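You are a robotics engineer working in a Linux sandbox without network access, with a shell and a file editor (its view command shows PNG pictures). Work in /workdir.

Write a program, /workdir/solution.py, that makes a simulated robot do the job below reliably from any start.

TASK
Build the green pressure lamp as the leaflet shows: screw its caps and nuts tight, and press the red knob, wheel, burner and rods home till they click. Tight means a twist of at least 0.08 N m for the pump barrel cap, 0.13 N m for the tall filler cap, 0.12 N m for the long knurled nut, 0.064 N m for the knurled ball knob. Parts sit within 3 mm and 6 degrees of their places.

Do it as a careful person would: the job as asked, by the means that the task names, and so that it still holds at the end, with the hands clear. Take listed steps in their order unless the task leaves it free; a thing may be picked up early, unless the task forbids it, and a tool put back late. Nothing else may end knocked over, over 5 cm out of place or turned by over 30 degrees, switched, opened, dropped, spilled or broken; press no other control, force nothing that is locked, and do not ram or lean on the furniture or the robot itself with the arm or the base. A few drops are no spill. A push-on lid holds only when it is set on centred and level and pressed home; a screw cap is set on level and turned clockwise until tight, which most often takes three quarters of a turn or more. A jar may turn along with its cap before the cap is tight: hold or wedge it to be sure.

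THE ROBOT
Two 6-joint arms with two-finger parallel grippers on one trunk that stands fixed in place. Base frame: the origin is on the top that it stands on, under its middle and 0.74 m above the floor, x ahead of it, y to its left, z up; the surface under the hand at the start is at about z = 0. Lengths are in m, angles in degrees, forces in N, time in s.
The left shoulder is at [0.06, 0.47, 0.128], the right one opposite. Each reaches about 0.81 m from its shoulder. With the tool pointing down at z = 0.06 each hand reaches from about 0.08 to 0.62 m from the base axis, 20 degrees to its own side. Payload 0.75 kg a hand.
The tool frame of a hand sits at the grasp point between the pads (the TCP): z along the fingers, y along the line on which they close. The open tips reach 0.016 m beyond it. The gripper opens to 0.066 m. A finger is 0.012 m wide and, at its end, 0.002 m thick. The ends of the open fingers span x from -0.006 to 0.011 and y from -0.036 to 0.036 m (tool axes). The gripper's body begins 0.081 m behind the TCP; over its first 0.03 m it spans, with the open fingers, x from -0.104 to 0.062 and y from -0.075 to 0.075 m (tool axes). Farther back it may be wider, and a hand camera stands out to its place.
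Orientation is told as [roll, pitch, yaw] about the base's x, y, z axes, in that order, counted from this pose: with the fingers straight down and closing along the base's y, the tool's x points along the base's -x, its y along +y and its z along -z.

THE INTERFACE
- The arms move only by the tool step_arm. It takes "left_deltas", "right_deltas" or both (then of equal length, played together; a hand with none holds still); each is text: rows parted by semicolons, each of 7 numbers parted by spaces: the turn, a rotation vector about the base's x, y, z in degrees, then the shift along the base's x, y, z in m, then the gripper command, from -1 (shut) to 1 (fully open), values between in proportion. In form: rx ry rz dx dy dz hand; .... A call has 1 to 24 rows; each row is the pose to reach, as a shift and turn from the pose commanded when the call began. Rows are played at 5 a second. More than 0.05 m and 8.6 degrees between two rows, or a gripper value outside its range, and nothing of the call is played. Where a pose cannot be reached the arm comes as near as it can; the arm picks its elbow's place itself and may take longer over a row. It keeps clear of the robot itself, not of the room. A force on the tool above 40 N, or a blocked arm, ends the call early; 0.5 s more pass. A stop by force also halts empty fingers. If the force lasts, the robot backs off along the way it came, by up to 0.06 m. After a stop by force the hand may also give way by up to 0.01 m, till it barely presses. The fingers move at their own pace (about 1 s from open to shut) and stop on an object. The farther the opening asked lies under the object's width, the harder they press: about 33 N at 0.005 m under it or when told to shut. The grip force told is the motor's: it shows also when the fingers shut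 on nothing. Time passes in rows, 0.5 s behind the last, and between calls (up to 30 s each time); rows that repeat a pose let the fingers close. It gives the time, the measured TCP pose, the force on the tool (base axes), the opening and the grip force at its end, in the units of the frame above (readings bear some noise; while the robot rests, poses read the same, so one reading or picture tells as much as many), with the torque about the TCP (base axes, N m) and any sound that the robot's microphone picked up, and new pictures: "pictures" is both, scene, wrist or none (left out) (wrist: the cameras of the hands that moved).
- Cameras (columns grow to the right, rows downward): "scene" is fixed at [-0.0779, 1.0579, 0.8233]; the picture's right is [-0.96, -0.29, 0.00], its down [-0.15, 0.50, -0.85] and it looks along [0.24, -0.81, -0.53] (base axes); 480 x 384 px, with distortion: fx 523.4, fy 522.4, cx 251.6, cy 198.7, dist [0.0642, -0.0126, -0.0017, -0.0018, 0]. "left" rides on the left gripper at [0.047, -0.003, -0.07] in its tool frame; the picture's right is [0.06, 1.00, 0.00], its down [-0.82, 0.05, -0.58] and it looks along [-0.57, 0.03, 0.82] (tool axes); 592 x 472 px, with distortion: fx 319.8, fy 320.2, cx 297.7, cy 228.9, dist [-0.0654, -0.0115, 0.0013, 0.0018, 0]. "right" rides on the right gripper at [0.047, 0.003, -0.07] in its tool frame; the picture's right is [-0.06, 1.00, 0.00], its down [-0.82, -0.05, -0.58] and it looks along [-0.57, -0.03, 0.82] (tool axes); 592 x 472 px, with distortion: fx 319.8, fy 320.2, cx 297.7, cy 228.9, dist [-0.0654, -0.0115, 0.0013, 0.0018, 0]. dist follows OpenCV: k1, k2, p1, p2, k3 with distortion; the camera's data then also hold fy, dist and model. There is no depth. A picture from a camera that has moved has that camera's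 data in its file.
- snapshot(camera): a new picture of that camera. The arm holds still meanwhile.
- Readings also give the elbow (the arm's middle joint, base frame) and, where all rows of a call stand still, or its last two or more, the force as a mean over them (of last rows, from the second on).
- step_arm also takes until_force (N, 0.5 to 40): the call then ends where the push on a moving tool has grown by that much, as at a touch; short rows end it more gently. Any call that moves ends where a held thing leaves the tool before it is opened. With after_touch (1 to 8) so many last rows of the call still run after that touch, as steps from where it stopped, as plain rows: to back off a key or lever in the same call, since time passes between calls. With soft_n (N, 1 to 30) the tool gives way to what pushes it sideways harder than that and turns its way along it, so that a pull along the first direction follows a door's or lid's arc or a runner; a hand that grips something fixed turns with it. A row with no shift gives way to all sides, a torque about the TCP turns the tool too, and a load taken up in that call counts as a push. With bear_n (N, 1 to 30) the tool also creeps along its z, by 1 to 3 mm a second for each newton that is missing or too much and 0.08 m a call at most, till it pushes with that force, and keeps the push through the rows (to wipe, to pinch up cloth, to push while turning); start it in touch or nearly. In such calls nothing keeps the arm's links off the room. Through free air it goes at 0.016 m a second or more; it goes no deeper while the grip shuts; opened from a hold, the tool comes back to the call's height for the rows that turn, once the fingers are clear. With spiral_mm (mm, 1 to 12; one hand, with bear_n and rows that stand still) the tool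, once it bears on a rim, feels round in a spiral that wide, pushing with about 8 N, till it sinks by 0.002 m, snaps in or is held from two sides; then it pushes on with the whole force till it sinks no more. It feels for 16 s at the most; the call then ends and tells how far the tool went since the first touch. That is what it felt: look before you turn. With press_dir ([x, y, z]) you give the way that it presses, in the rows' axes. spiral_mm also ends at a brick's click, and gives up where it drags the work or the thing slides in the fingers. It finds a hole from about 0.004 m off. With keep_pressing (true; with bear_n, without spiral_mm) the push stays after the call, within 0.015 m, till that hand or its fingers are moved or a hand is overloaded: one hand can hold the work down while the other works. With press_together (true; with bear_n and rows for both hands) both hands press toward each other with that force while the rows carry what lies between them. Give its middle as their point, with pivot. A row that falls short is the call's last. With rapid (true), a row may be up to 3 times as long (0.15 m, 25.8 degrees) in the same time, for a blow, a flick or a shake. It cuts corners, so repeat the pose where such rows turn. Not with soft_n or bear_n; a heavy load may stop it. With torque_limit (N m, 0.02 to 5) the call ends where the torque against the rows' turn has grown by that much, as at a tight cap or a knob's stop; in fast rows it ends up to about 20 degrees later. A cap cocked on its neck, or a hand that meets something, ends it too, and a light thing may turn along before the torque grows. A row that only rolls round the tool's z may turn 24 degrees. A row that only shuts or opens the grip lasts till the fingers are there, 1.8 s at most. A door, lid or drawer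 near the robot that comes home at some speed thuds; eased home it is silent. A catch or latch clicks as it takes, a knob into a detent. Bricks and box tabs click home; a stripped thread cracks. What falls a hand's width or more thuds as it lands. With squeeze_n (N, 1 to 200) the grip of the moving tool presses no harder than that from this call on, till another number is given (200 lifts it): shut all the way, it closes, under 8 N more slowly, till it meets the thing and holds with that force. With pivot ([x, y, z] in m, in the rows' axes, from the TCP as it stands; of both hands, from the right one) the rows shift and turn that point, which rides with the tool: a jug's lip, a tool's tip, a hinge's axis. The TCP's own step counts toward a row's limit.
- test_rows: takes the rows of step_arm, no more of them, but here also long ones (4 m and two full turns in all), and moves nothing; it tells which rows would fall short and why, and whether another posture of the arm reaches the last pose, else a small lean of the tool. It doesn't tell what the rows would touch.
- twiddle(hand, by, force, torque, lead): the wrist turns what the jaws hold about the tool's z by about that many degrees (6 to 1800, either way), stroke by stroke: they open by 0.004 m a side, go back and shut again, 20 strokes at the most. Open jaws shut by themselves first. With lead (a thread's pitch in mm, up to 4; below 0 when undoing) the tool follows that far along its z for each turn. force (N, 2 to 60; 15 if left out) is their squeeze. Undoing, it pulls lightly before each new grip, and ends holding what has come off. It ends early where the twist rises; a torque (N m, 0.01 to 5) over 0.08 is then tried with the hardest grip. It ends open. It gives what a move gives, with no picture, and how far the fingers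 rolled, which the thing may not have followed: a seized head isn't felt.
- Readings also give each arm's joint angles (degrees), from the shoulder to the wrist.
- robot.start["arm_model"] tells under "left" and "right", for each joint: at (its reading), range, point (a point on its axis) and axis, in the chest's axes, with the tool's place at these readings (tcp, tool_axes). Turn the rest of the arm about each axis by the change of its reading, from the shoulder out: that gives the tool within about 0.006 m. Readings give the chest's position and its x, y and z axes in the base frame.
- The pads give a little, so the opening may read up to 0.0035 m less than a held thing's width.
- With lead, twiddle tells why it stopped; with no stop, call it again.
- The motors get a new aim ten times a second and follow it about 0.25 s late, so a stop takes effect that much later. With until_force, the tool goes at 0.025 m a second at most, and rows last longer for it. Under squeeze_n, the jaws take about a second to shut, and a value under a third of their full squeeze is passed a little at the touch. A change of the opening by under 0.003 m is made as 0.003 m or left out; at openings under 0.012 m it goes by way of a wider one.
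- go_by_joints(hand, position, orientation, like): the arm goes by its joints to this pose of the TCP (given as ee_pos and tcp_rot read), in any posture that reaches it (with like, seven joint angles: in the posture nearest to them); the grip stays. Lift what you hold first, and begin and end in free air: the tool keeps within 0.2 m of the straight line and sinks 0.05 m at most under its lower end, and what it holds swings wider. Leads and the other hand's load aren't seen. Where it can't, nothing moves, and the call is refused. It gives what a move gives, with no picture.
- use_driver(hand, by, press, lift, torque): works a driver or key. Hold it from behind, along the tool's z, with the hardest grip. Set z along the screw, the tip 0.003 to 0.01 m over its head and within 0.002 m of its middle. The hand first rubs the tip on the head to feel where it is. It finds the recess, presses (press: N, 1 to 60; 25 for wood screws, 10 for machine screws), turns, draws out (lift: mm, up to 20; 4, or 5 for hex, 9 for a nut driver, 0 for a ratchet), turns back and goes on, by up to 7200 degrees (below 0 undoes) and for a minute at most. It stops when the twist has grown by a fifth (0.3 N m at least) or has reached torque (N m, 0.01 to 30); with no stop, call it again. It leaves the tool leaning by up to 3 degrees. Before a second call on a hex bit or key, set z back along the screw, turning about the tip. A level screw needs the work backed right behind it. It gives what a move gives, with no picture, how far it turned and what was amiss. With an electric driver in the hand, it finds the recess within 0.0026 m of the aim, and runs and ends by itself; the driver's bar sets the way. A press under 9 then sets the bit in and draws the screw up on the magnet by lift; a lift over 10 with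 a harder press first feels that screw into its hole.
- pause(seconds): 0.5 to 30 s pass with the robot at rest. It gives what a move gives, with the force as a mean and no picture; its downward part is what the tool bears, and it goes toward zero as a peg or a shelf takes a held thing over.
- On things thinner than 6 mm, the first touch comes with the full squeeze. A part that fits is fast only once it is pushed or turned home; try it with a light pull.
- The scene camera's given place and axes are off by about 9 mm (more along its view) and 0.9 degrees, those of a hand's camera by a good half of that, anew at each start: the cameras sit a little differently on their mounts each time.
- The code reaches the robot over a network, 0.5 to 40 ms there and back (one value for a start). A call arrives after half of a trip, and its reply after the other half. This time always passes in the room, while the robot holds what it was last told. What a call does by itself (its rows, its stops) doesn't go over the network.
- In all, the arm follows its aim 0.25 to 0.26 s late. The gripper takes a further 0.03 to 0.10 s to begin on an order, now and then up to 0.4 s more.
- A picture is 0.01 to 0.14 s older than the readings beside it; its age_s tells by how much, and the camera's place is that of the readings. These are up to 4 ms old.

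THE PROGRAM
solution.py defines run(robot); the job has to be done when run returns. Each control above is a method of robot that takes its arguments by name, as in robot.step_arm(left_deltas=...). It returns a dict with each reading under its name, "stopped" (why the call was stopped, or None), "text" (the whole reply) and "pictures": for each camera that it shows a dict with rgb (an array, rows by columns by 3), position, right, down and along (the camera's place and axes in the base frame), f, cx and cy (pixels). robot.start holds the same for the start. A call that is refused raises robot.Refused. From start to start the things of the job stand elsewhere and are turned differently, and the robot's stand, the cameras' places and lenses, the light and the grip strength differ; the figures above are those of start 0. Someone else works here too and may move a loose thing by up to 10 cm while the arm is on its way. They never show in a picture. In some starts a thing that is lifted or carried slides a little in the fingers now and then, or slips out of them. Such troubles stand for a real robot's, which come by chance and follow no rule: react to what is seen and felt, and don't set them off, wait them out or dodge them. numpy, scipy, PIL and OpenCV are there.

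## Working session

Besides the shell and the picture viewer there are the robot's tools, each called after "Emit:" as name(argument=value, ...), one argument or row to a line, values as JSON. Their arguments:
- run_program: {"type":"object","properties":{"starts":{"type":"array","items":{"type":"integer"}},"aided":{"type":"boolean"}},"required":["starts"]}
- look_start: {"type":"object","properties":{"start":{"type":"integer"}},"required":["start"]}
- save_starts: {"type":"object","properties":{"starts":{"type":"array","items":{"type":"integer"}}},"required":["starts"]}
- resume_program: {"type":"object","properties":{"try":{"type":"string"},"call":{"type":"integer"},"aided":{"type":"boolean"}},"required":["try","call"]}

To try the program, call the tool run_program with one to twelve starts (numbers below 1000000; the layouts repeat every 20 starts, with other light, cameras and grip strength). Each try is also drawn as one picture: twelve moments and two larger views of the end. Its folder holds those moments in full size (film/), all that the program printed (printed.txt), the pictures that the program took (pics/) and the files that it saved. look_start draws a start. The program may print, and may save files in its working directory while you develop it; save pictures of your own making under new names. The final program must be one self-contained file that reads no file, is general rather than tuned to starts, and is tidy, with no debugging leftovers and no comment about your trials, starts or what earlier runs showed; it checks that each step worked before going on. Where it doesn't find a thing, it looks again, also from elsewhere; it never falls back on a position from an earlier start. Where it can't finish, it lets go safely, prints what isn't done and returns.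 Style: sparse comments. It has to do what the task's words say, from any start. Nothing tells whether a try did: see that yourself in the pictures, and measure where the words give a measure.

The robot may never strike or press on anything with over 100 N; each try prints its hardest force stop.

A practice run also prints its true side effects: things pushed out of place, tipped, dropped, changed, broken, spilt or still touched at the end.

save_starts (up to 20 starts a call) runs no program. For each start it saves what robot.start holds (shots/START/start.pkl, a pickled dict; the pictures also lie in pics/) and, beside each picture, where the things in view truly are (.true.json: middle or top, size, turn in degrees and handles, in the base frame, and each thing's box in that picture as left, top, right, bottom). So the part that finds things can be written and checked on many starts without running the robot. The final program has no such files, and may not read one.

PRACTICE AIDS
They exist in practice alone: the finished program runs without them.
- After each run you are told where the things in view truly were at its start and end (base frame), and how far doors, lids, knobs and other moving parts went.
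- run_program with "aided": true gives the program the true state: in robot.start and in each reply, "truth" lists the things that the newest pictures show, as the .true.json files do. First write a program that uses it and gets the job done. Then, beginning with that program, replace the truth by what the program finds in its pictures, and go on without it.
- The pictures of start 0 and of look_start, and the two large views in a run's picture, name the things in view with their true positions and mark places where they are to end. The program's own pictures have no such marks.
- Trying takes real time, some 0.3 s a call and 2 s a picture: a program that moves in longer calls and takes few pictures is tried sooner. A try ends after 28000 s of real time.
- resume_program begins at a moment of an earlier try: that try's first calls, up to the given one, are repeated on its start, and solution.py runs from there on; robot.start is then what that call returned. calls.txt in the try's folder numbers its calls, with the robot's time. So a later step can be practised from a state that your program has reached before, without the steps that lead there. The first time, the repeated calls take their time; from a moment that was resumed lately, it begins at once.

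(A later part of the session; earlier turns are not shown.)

View /tmp/a.png

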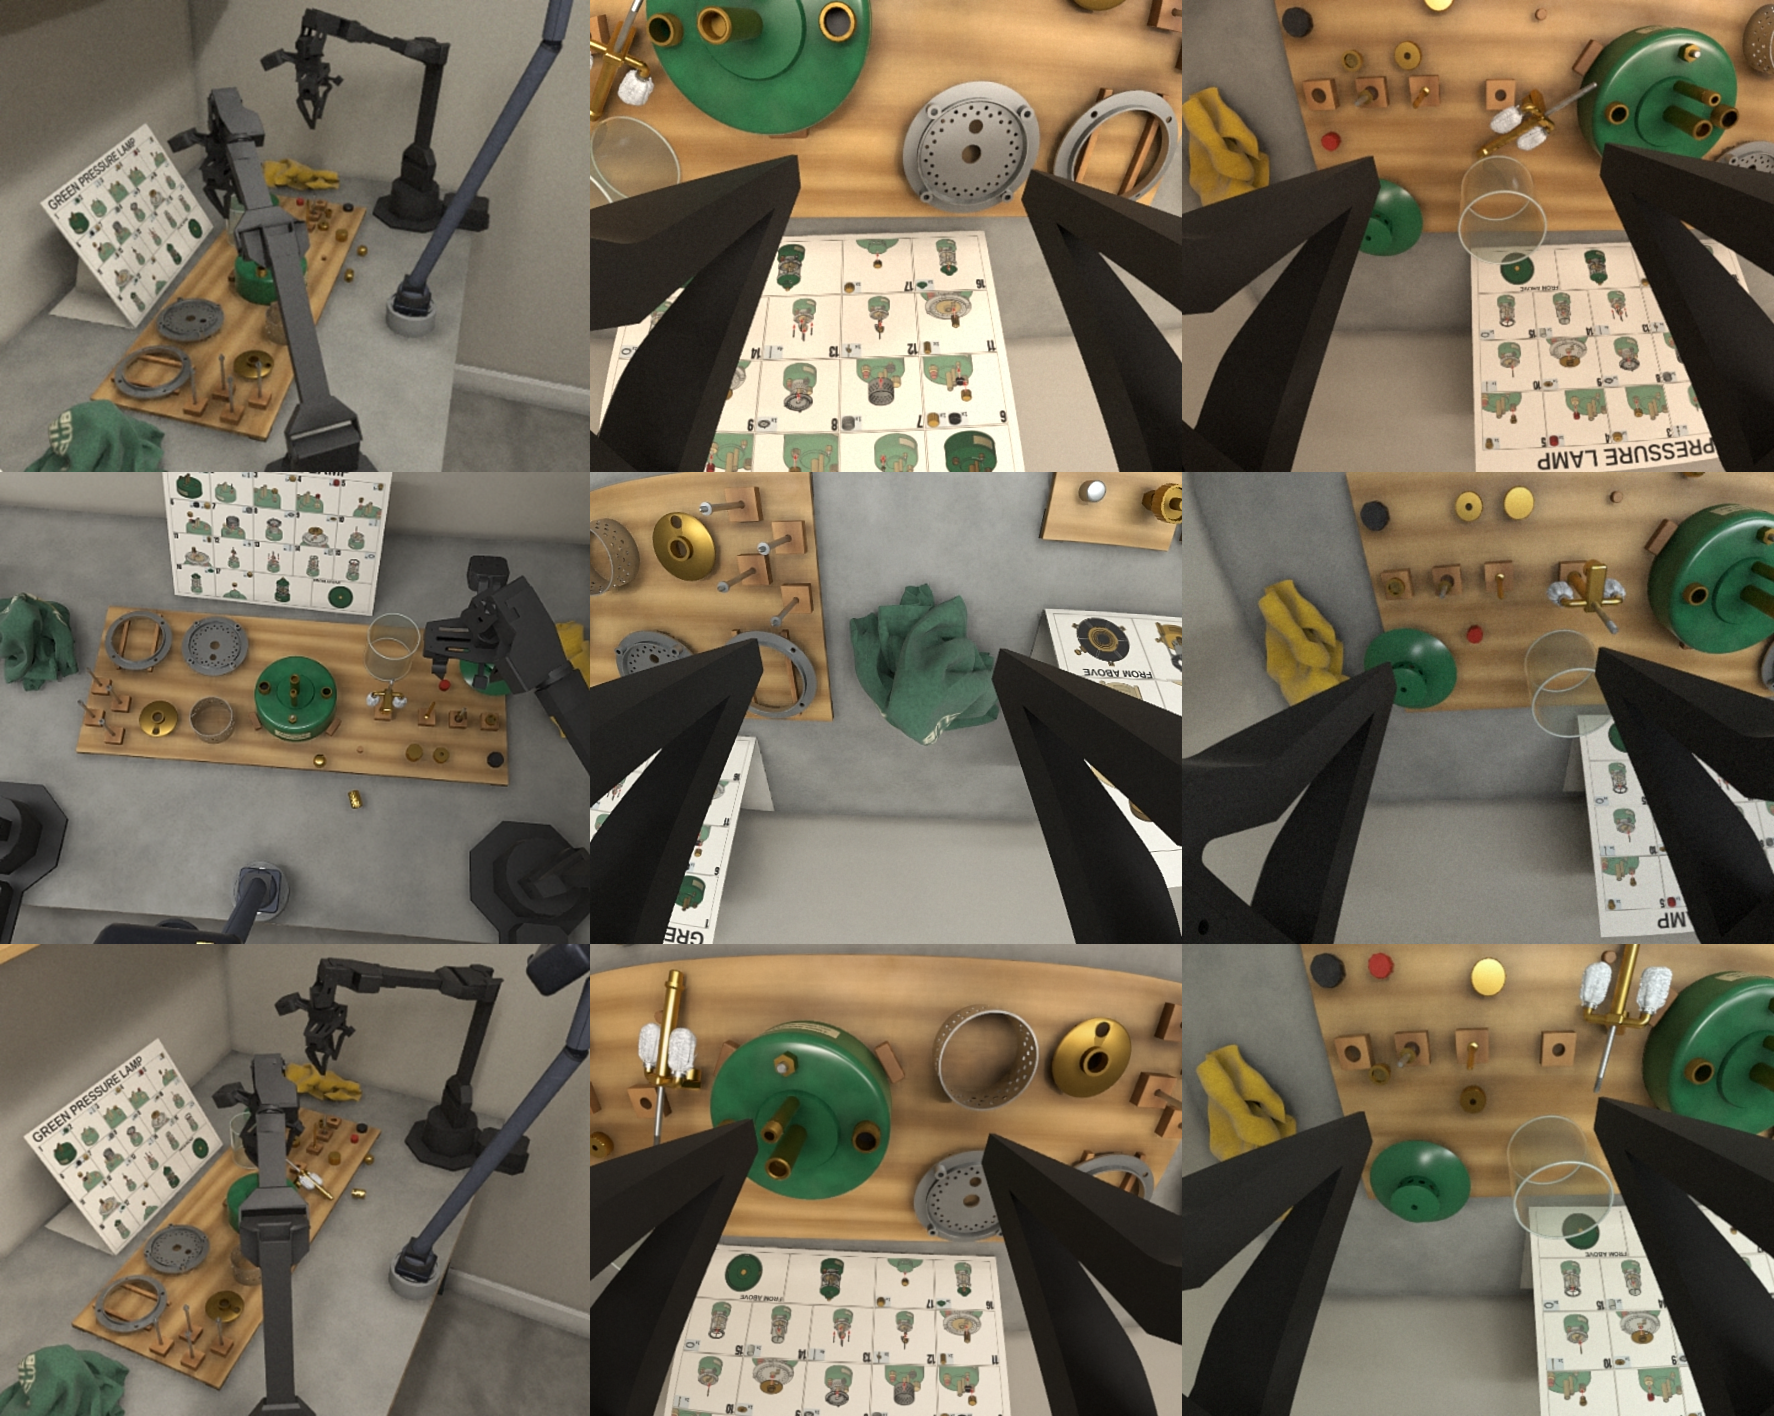

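View /tmp/b.png

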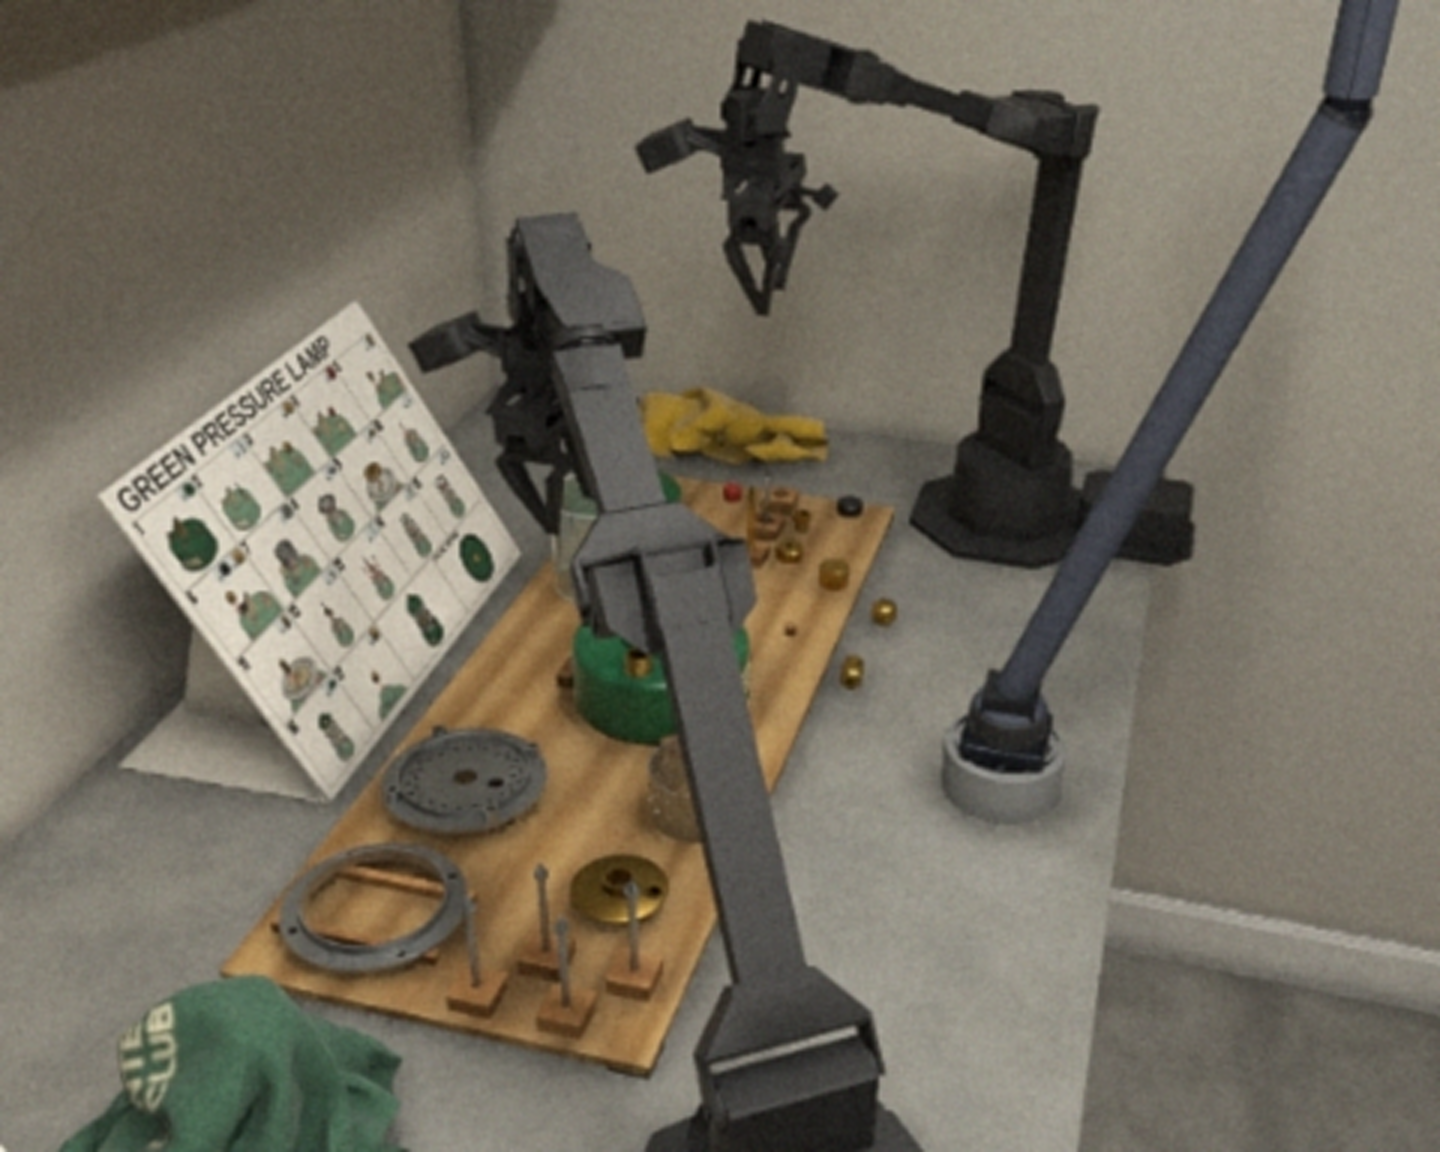

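```bash
cd /workdir; cat > /tmp/tab.py <<'E'
import json,collections,pickle
T=collections.defaultdict(dict)
for s in range(20):
    for c in ('scene','left','right'):
        for t in json.load(open(f'shots/{s}/pics/000_{c}.true.json'))['things']:
            T[t['name']].setdefault(s,{})[tuple(t['centre'])]=t
for n in T:
    print('==',n, next(iter(next(iter(T[n].values())).values()))['size'])
    out=[]
    for s in range(20):
        for t in T[n].get(s,{}).values():
            ex={k:v for k,v in t.items() if k not in('name','centre','size','yaw','tilt','foot_top_z','box')}
            out.append(f"{s}:{t['centre'][0]:.3f},{t['centre'][1]:.3f},{t['centre'][2]:.3f} y{t['yaw']:.0f} t{t['tilt']}"+(str(ex) if ex else ''))
    print(' | '.join(out))
for s in range(20):
    d=pickle.load(open(f'shots/{s}/start.pkl','rb'))
    print(s,d['left_ee_pos'],d['right_ee_pos'],d['pictures']['scene']['position'],d['pictures']['scene']['f'],d['pictures']['left']['f'],d['pictures']['left']['rgb'].shape, d['arm_model']['left']['point'][0],d['chest position'])
E
python3 /tmp/tab.py
```

```text
== leather-cupped plunger [0.015, 0.015, 0.066]
0:0.300,-0.345,0.045 y-90 t0 | 1:0.350,-0.345,0.045 y-90 t0 | 2:0.350,-0.345,0.045 y-90 t0 | 3:0.300,-0.345,0.045 y-90 t0 | 4:0.350,-0.395,0.045 y-90 t0 | 5:0.300,-0.345,0.045 y-90 t0 | 6:0.350,-0.345,0.045 y-90 t0 | 7:0.300,-0.395,0.045 y-90 t0 | 8:0.300,-0.345,0.045 y-90 t0 | 9:0.300,-0.345,0.045 y-90 t0 | 10:0.300,-0.345,0.045 y-90 t0 | 11:0.300,-0.345,0.045 y-90 t0 | 12:0.300,-0.345,0.045 y-90 t0 | 13:0.350,-0.345,0.045 y-90 t0 | 14:0.350,-0.395,0.045 y-90 t0 | 15:0.300,-0.345,0.045 y-90 t0 | 16:0.300,-0.345,0.045 y-90 t0 | 17:0.300,-0.345,0.045 y-90 t0 | 18:0.300,-0.345,0.045 y-90 t0 | 19:0.300,-0.345,0.045 y-90 t0
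== fuel strainer [0.021, 0.021, 0.021]
0:0.265,-0.359,0.023 y176 t0 | 1:0.350,-0.405,0.025 y-90 t0 | 2:0.372,-0.381,0.023 y123 t0 | 3:0.342,-0.364,0.023 y93 t0 | 4:0.382,-0.301,0.023 y48 t0 | 5:0.312,-0.430,0.023 y78 t8 | 6:0.316,-0.334,0.023 y-81 t0 | 7:0.268,-0.303,0.023 y150 t0 | 8:0.275,-0.421,0.023 y33 t8 | 9:0.236,-0.368,0.023 y166 t0 | 10:0.268,-0.391,0.023 y115 t0 | 11:0.325,-0.420,0.023 y14 t8 | 12:0.284,-0.380,0.023 y-129 t8 | 13:0.350,-0.405,0.025 y-90 t0 | 14:0.350,-0.455,0.025 y-90 t0 | 15:0.264,-0.409,0.023 y-114 t0 | 16:0.275,-0.412,0.023 y-124 t8 | 17:0.336,-0.322,0.023 y-35 t0 | 18:0.345,-0.277,0.023 y177 t0 | 19:0.326,-0.394,0.023 y-117 t5
== perforated collar [0.081, 0.081, 0.046]
0:0.229,0.117,0.035 y16 t0 | 1:0.305,0.125,0.035 y-90 t0 | 2:0.305,0.125,0.035 y-90 t0 | 3:0.227,0.125,0.035 y1 t0 | 4:0.250,0.070,0.035 y-153 t0 | 5:0.255,0.125,0.035 y-90 t0 | 6:0.260,0.127,0.035 y23 t0 | 7:0.184,0.071,0.035 y162 t0 | 8:0.255,0.125,0.035 y-90 t0 | 9:0.255,0.125,0.035 y-90 t0 | 10:0.265,0.135,0.035 y-179 t0 | 11:0.255,0.125,0.035 y-90 t0 | 12:0.298,0.119,0.035 y86 t0 | 13:0.268,0.134,0.035 y80 t0 | 14:0.293,0.068,0.035 y-162 t0 | 15:0.255,0.125,0.035 y-90 t0 | 16:0.255,0.125,0.035 y-90 t0 | 17:0.288,0.131,0.035 y83 t0 | 18:0.248,0.115,0.035 y0 t0 | 19:0.197,0.115,0.035 y-85 t0
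== burner plate [0.134, 0.134, 0.013]
0:0.420,0.145,0.029 y-90 t0 | 1:0.470,0.145,0.029 y-90 t0 | 2:0.470,0.145,0.029 y-90 t0 | 3:0.420,0.145,0.029 y-90 t0 | 4:0.470,0.095,0.029 y-90 t0 | 5:0.420,0.145,0.029 y-90 t0 | 6:0.470,0.145,0.029 y-90 t0 | 7:0.420,0.095,0.029 y-90 t0 | 8:0.420,0.145,0.029 y-90 t0 | 9:0.420,0.145,0.029 y-90 t0 | 10:0.420,0.145,0.029 y-90 t0 | 11:0.420,0.145,0.029 y-90 t0 | 12:0.420,0.145,0.029 y-90 t0 | 13:0.470,0.145,0.029 y-90 t0 | 14:0.470,0.095,0.029 y-90 t0 | 15:0.420,0.145,0.029 y-90 t0 | 16:0.420,0.145,0.029 y-90 t0 | 17:0.420,0.145,0.029 y-90 t0 | 18:0.420,0.145,0.029 y-90 t0 | 19:0.420,0.145,0.029 y-90 t0
== brass heat baffle [0.074, 0.074, 0.01]
0:0.255,0.232,0.027 y-90 t0 | 1:0.305,0.232,0.027 y-90 t0 | 2:0.305,0.232,0.027 y-90 t0 | 3:0.255,0.232,0.027 y-90 t0 | 4:0.305,0.182,0.027 y-90 t0 | 5:0.255,0.232,0.027 y-90 t0 | 6:0.305,0.232,0.027 y-90 t0 | 7:0.255,0.182,0.027 y-90 t0 | 8:0.255,0.232,0.027 y-90 t0 | 9:0.255,0.232,0.027 y-90 t0 | 10:0.255,0.232,0.027 y-90 t0 | 11:0.255,0.232,0.027 y-90 t0 | 12:0.255,0.232,0.027 y-90 t0 | 13:0.305,0.232,0.027 y-90 t0 | 14:0.305,0.182,0.027 y-90 t0 | 15:0.255,0.232,0.027 y-90 t0 | 16:0.255,0.232,0.027 y-90 t0 | 17:0.255,0.232,0.027 y-90 t0 | 18:0.255,0.232,0.027 y-90 t0 | 19:0.255,0.232,0.027 y-90 t0
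== straight generator [0.01, 0.01, 0.082]
0:0.300,-0.285,0.057 y-90 t0 | 1:0.350,-0.285,0.057 y-90 t0 | 2:0.350,-0.285,0.057 y-90 t0 | 3:0.300,-0.285,0.057 y-90 t0 | 4:0.350,-0.335,0.057 y-90 t0 | 5:0.300,-0.285,0.057 y-90 t0 | 6:0.350,-0.285,0.057 y-90 t0 | 7:0.300,-0.335,0.057 y-90 t0 | 8:0.300,-0.285,0.057 y-90 t0 | 9:0.300,-0.285,0.057 y-90 t0 | 10:0.300,-0.285,0.057 y-90 t0 | 11:0.300,-0.285,0.057 y-90 t0 | 12:0.300,-0.285,0.057 y-90 t0 | 13:0.350,-0.285,0.057 y-90 t0 | 14:0.350,-0.335,0.057 y-90 t0 | 15:0.300,-0.285,0.057 y-90 t0 | 16:0.300,-0.285,0.057 y-90 t0 | 17:0.300,-0.285,0.057 y-90 t0 | 18:0.300,-0.285,0.057 y-90 t0 | 19:0.300,-0.285,0.057 y-90 t0
== clean glass globe [0.098, 0.098, 0.1]
0:0.430,-0.200,0.062 y-90 t0 | 1:0.473,-0.206,0.062 y-166 t0 | 2:0.480,-0.200,0.062 y-90 t0 | 3:0.461,-0.076,0.062 y14 t0 | 4:0.480,-0.250,0.062 y-90 t0 | 5:0.457,-0.100,0.062 y100 t0 | 6:0.504,-0.192,0.062 y9 t0 | 7:0.456,-0.154,0.062 y176 t0 | 8:0.412,-0.188,0.062 y102 t0 | 9:0.400,-0.204,0.062 y178 t0 | 10:0.456,-0.151,0.062 y-84 t0 | 11:0.415,-0.222,0.062 y180 t0 | 12:0.433,-0.218,0.062 y-78 t0 | 13:0.480,-0.200,0.062 y-90 t0 | 14:0.502,-0.273,0.062 y149 t0 | 15:0.430,-0.200,0.062 y-90 t0 | 16:0.447,-0.213,0.062 y158 t0 | 17:0.430,-0.200,0.062 y-90 t0 | 18:0.430,-0.200,0.062 y-90 t0 | 19:0.439,-0.195,0.062 y-55 t0
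== frame top ring [0.134, 0.134, 0.01]
0:0.420,0.300,0.027 y-90 t0 | 1:0.470,0.300,0.027 y-90 t0 | 2:0.470,0.300,0.027 y-90 t0 | 3:0.420,0.300,0.027 y-90 t0 | 4:0.470,0.250,0.027 y-90 t0 | 5:0.420,0.300,0.027 y-90 t0 | 6:0.470,0.300,0.027 y-90 t0 | 7:0.420,0.250,0.027 y-90 t0 | 8:0.420,0.300,0.027 y-90 t0 | 9:0.420,0.300,0.027 y-90 t0 | 10:0.420,0.300,0.027 y-90 t0 | 11:0.420,0.300,0.027 y-90 t0 | 12:0.420,0.300,0.027 y-90 t0 | 13:0.470,0.300,0.027 y-90 t0 | 14:0.470,0.250,0.027 y-90 t0 | 15:0.420,0.300,0.027 y-90 t0 | 16:0.420,0.300,0.027 y-90 t0 | 17:0.420,0.300,0.027 y-90 t0 | 18:0.420,0.300,0.027 y-90 t0 | 19:0.420,0.300,0.027 y-90 t0
== green enamel hood [0.131, 0.131, 0.053]
0:0.471,-0.370,0.039 y122 t0 | 1:0.471,-0.414,0.039 y93 t0 | 2:0.520,-0.361,0.039 y-81 t0 | 3:0.459,-0.369,0.039 y21 t0 | 4:0.500,-0.405,0.039 y-94 t0 | 5:0.461,-0.369,0.039 y62 t0 | 6:0.470,-0.355,0.039 y-90 t0 | 7:0.420,-0.405,0.039 y-90 t0 | 8:0.445,-0.379,0.039 y-155 t0 | 9:0.463,-0.368,0.039 y67 t0 | 10:0.404,-0.409,0.039 y96 t0 | 11:0.455,-0.375,0.039 y-31 t0 | 12:0.413,-0.389,0.039 y127 t0 | 13:0.484,-0.366,0.039 y-9 t0 | 14:0.451,-0.436,0.039 y170 t0 | 15:0.420,-0.396,0.039 y166 t0 | 16:0.420,-0.355,0.039 y-90 t0 | 17:0.461,-0.371,0.039 y43 t0 | 18:0.432,-0.389,0.039 y-86 t0 | 19:0.456,-0.366,0.039 y-69 t0
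== pump barrel cap [0.029, 0.029, 0.014]
0:0.263,-0.300,0.019 y107 t0 | 1:0.275,-0.313,0.019 y-90 t0 | 2:0.407,-0.287,0.019 y-80 t0 | 3:0.225,-0.313,0.019 y-90 t0 | 4:0.275,-0.363,0.019 y-90 t0 | 5:0.218,-0.362,0.019 y-145 t0 | 6:0.275,-0.313,0.019 y-90 t0 | 7:0.257,-0.368,0.019 y-110 t0 | 8:0.264,-0.362,0.019 y2 t0 | 9:0.225,-0.313,0.019 y-90 t0 | 10:0.225,-0.313,0.019 y-90 t0 | 11:0.259,-0.308,0.019 y-18 t0 | 12:0.225,-0.313,0.019 y-90 t0 | 13:0.275,-0.313,0.019 y-90 t0 | 14:0.275,-0.363,0.019 y-90 t0 | 15:0.338,-0.269,0.019 y-97 t0 | 16:0.225,-0.313,0.019 y-90 t0 | 17:0.225,-0.313,0.019 y-90 t0 | 18:0.225,-0.343,0.019 y-33 t0 | 19:0.337,-0.321,0.019 y1 t0
== red pump knob [0.021, 0.021, 0.015]
0:0.356,-0.407,0.020 y177 t0 | 1:0.421,-0.319,0.020 y91 t0 | 2:0.275,-0.364,0.020 y-90 t0 | 3:0.225,-0.364,0.020 y-90 t0 | 4:0.275,-0.414,0.020 y-90 t0 | 5:0.266,-0.354,0.020 y-35 t0 | 6:0.275,-0.364,0.020 y-90 t0 | 7:0.225,-0.414,0.020 y-90 t0 | 8:0.244,-0.313,0.020 y135 t0 | 9:0.266,-0.310,0.020 y107 t0 | 10:0.225,-0.364,0.020 y-90 t0 | 11:0.337,-0.343,0.020 y-20 t0 | 12:0.265,-0.295,0.020 y-99 t0 | 13:0.382,-0.274,0.020 y33 t0 | 14:0.356,-0.305,0.020 y75 t0 | 15:0.225,-0.364,0.020 y-90 t0 | 16:0.225,-0.364,0.020 y-90 t0 | 17:0.225,-0.364,0.020 y-90 t0 | 18:0.272,-0.420,0.020 y98 t0 | 19:0.263,-0.325,0.020 y64 t0
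== tall filler cap [0.031, 0.031, 0.021]
0:0.207,-0.263,0.023 y-112 t0 | 1:0.275,-0.262,0.023 y-90 t0 | 2:0.289,-0.268,0.023 y-95 t0 | 3:0.225,-0.262,0.023 y-90 t0 | 4:0.311,-0.308,0.023 y-176 t0 | 5:0.225,-0.262,0.023 y-90 t0 | 6:0.275,-0.262,0.023 y-90 t0 | 7:0.225,-0.312,0.023 y-90 t0 | 8:0.225,-0.262,0.023 y-90 t0 | 9:0.343,-0.300,0.023 y-153 t0 | 10:0.405,-0.286,0.023 y-43 t0 | 11:0.225,-0.262,0.023 y-90 t0 | 12:0.225,-0.262,0.023 y-90 t0 | 13:0.275,-0.262,0.023 y-90 t0 | 14:0.275,-0.312,0.023 y-90 t0 | 15:0.225,-0.262,0.023 y-90 t0 | 16:0.225,-0.262,0.023 y-90 t0 | 17:0.225,-0.262,0.023 y-90 t0 | 18:0.222,-0.279,0.023 y-15 t0 | 19:0.225,-0.262,0.023 y-90 t0
== black valve handwheel [0.03, 0.03, 0.013]
0:0.225,-0.415,0.019 y-90 t0 | 1:0.275,-0.415,0.019 y-90 t0 | 2:0.275,-0.415,0.019 y-90 t0 | 3:0.247,-0.415,0.019 y28 t0 | 4:0.275,-0.465,0.019 y-90 t0 | 5:0.225,-0.415,0.019 y-90 t0 | 6:0.286,-0.418,0.019 y-123 t0 | 7:0.225,-0.465,0.019 y-90 t0 | 8:0.225,-0.415,0.019 y-90 t0 | 9:0.225,-0.415,0.019 y-90 t0 | 10:0.225,-0.415,0.019 y-90 t0 | 11:0.209,-0.428,0.019 y-123 t0 | 12:0.211,-0.394,0.019 y-6 t0 | 13:0.293,-0.419,0.019 y-109 t0 | 14:0.297,-0.462,0.019 y28 t0 | 15:0.226,-0.326,0.019 y91 t0 | 16:0.218,-0.430,0.019 y-2 t0 | 17:0.244,-0.415,0.019 y99 t0 | 18:0.225,-0.415,0.019 y-90 t0 | 19:0.225,-0.415,0.019 y-90 t0
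== long knurled nut [0.021, 0.021, 0.03]
0:0.154,-0.115,0.011 y-84 t90 | 1:0.179,-0.156,0.010 y109 t90 | 2:0.193,-0.188,0.011 y12 t90 | 3:0.127,-0.260,0.011 y41 t90 | 4:0.241,-0.114,0.022 y142 t90 | 6:0.176,-0.284,0.011 y-22 t90 | 7:0.123,-0.217,0.011 y88 t90 | 8:0.196,-0.208,0.022 y-170 t90 | 9:0.132,-0.097,0.011 y46 t90 | 10:0.147,-0.199,0.011 y-26 t90 | 11:0.102,-0.231,0.010 y-24 t90 | 12:0.181,-0.124,0.022 y69 t90 | 13:0.203,-0.160,0.010 y-175 t90 | 14:0.191,-0.270,0.011 y119 t90 | 15:0.141,-0.238,0.011 y171 t90 | 16:0.143,-0.173,0.011 y19 t90 | 17:0.158,-0.291,0.011 y135 t90 | 18:0.134,-0.305,0.011 y-94 t90 | 19:0.143,-0.323,0.010 y-160 t90
== twin-mantle burner [0.075, 0.046, 0.158]
0:0.324,-0.168,0.032 y-130 t71 | 1:0.342,-0.200,0.094 y-90 t0 | 2:0.317,-0.148,0.032 y88 t71 | 3:0.290,-0.165,0.032 y67 t71 | 4:0.359,-0.214,0.034 y115 t68 | 5:0.331,-0.164,0.032 y54 t72 | 6:0.310,-0.201,0.032 y-175 t72 | 7:0.300,-0.226,0.033 y109 t69 | 8:0.292,-0.200,0.094 y-90 t0 | 9:0.283,-0.215,0.032 y-115 t72 | 10:0.264,-0.196,0.032 y-158 t82 | 11:0.292,-0.200,0.094 y-90 t0 | 12:0.288,-0.181,0.032 y103 t70 | 13:0.319,-0.188,0.032 y124 t71 | 14:0.319,-0.230,0.032 y106 t71 | 15:0.292,-0.200,0.094 y-90 t0 | 16:0.292,-0.200,0.094 y-90 t0 | 17:0.292,-0.200,0.094 y-90 t0 | 18:0.280,-0.174,0.032 y130 t72 | 19:0.313,-0.225,0.033 y-91 t69
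== frame rod [0.01, 0.01, 0.094]
0:0.215,0.310,0.059 y-90 t0 | 1:0.265,0.310,0.059 y-90 t0 | 2:0.265,0.310,0.059 y-90 t0 | 3:0.215,0.310,0.059 y-90 t0 | 4:0.265,0.260,0.059 y-90 t0 | 5:0.215,0.310,0.059 y-90 t0 | 5:0.248,0.355,0.059 y-90 t0 | 6:0.265,0.310,0.059 y-90 t0 | 7:0.215,0.260,0.059 y-90 t0 | 8:0.215,0.310,0.059 y-90 t0 | 9:0.215,0.310,0.059 y-90 t0 | 10:0.215,0.310,0.059 y-90 t0 | 11:0.215,0.310,0.059 y-90 t0 | 12:0.215,0.310,0.059 y-90 t0 | 13:0.265,0.310,0.059 y-90 t0 | 14:0.265,0.260,0.059 y-90 t0 | 15:0.215,0.310,0.059 y-90 t0 | 16:0.215,0.310,0.059 y-90 t0 | 17:0.215,0.310,0.059 y-90 t0 | 18:0.215,0.310,0.059 y-90 t0 | 19:0.215,0.310,0.059 y-90 t0
0 [0.3502, 0.0558, 0.2514] [0.2727, -0.2263, 0.3317] [-0.0779  1.0579  0.8233] 523.4 319.8 (472, 592, 3) [0.06, 0.47, -0.048] [0.0, 0.0001, 0.128]
1 [0.3002, 0.4704, 0.3238] [0.302, -0.2902, 0.3277] [-0.0791 -0.0955  1.1062] 491.9 319.8 (472, 592, 3) [0.06, 0.47, -0.048] [0.0001, -0.0001, 0.128]
2 [0.2878, 0.0397, 0.2506] [0.3186, -0.2717, 0.2823] [-0.1534  0.8589  1.0249] 523.4 319.8 (472, 592, 3) [0.06, 0.47, -0.048] [-0.0001, -0.0, 0.128]
3 [0.289, 0.0279, 0.2511] [0.3142, -0.2765, 0.3109] [0.0407 0.6229 0.8403] 399.7 319.8 (472, 592, 3) [0.06, 0.47, -0.048] [-0.0002, -0.0001, 0.1281]
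4 [0.2891, 0.0233, 0.25] [0.2975, -0.2942, 0.3507] [-0.1053  0.6056  1.2016] 523.4 319.8 (472, 592, 3) [0.06, 0.47, -0.048] [-0.0002, -0.0001, 0.128]
5 [0.3496, 0.0602, 0.2506] [0.3241, -0.265, 0.2868] [0.0697 0.8827 0.3481] 523.4 319.8 (472, 592, 3) [0.06, 0.47, -0.048] [0.0001, 0.0001, 0.1279]
6 [0.2896, 0.0204, 0.2508] [0.384, -0.282, 0.2528] [0.1226 0.4924 0.9335] 384.6 319.8 (472, 592, 3) [0.06, 0.47, -0.048] [-0.0001, -0.0001, 0.1282]
7 [0.3967, 0.4712, 0.286] [0.33, -0.3402, 0.2905] [-0.2495 -0.0206  1.4301] 514.0 319.8 (472, 592, 3) [0.06, 0.47, -0.048] [0.0001, -0.0, 0.1281]
8 [0.2883, 0.037, 0.2757] [0.3106, -0.2803, 0.2981] [-0.2762  0.7929  1.0521] 523.4 319.8 (472, 592, 3) [0.06, 0.47, -0.048] [-0.0, -0.0001, 0.128]
9 [0.3485, 0.0649, 0.2511] [0.3284, -0.3143, 0.254] [-0.2958  0.4353  0.8165] 489.2 319.8 (472, 592, 3) [0.06, 0.47, -0.048] [0.0, 0.0001, 0.128]
10 [0.2902, 0.0144, 0.2534] [0.3487, -0.3668, 0.3068] [-0.1794  0.6214  1.2026] 523.4 319.8 (472, 592, 3) [0.06, 0.47, -0.048] [-0.0001, 0.0002, 0.128]
11 [0.2905, 0.0315, 0.2787] [0.287, -0.3047, 0.3193] [-0.0567  0.6698  0.768 ] 437.6 319.8 (472, 592, 3) [0.06, 0.47, -0.048] [-0.0002, -0.0, 0.1281]
12 [0.2894, 0.0232, 0.2513] [0.3428, -0.3347, 0.2538] [-0.2195  0.7426  1.1322] 523.4 319.8 (472, 592, 3) [0.06, 0.47, -0.048] [0.0, 0.0001, 0.1278]
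13 [0.3449, 0.0812, 0.2512] [0.271, -0.2289, 0.3117] [0.1253 0.5731 0.8776] 384.8 319.8 (472, 592, 3) [0.06, 0.47, -0.048] [-0.0001, 0.0, 0.1279]
14 [0.2899, 0.0169, 0.2506] [0.3859, -0.4241, 0.2533] [-0.1621  0.8752  0.8745] 523.4 319.8 (472, 592, 3) [0.06, 0.47, -0.048] [0.0001, 0.0001, 0.1279]
15 [0.3971, 0.4707, 0.3084] [0.2879, -0.2071, 0.3122] [-0.0992  1.0408  0.9696] 523.4 319.8 (472, 592, 3) [0.06, 0.47, -0.048] [-0.0001, -0.0002, 0.1279]
16 [0.29, 0.0162, 0.2516] [0.3303, -0.2577, 0.2753] [-0.215   0.6248  1.1892] 523.4 319.8 (472, 592, 3) [0.06, 0.47, -0.048] [0.0001, 0.0001, 0.128]
17 [0.2896, 0.0183, 0.2516] [0.3374, -0.2482, 0.2531] [-0.056   0.6684  0.7455] 454.6 319.8 (472, 592, 3) [0.06, 0.47, -0.048] [0.0, 0.0002, 0.1281]
18 [0.288, 0.0381, 0.2508] [0.3152, -0.2754, 0.3032] [-0.2569  0.815   1.0166] 523.4 319.8 (472, 592, 3) [0.06, 0.47, -0.048] [0.0001, 0.0, 0.128]
19 [0.351, 0.0529, 0.2511] [0.3427, -0.2397, 0.2528] [-0.1165  1.0428  0.8213] 523.4 319.8 (472, 592, 3) [0.06, 0.47, -0.048] [-0.0, -0.0001, 0.1281]
```

```bash
cd /workdir; python3 -c "
import pickle, numpy as np, cv2
R=[]
for s in range(20):
    d=pickle.load(open(f'shots/{s}/start.pkl','rb'))
    im=d['pictures']['scene']['rgb'][:,:,::-1].copy()
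    cv2.putText(im,str(s),(5,25),0,0.9,(0,255,255),2)
    R.append(im)
cv2.imwrite('/tmp/a.png',np.vstack([np.hstack(R[i*4:i*4+4]) for i in range(5)]))
R=[]
for s in range(20):
    d=pickle.load(open(f'shots/{s}/start.pkl','rb'))
    im=d['pictures']['right']['rgb'][:280,:,::-1].copy()
    cv2.putText(im,str(s),(5,25),0,0.9,(0,255,255),2)
    R.append(im)
R.append(R[0]*0)
cv2.imwrite('/tmp/b.png',np.vstack([np.hstack(R[i*3:i*3+3]) for i in range(7)]))
"
```

```text
(no output)
```

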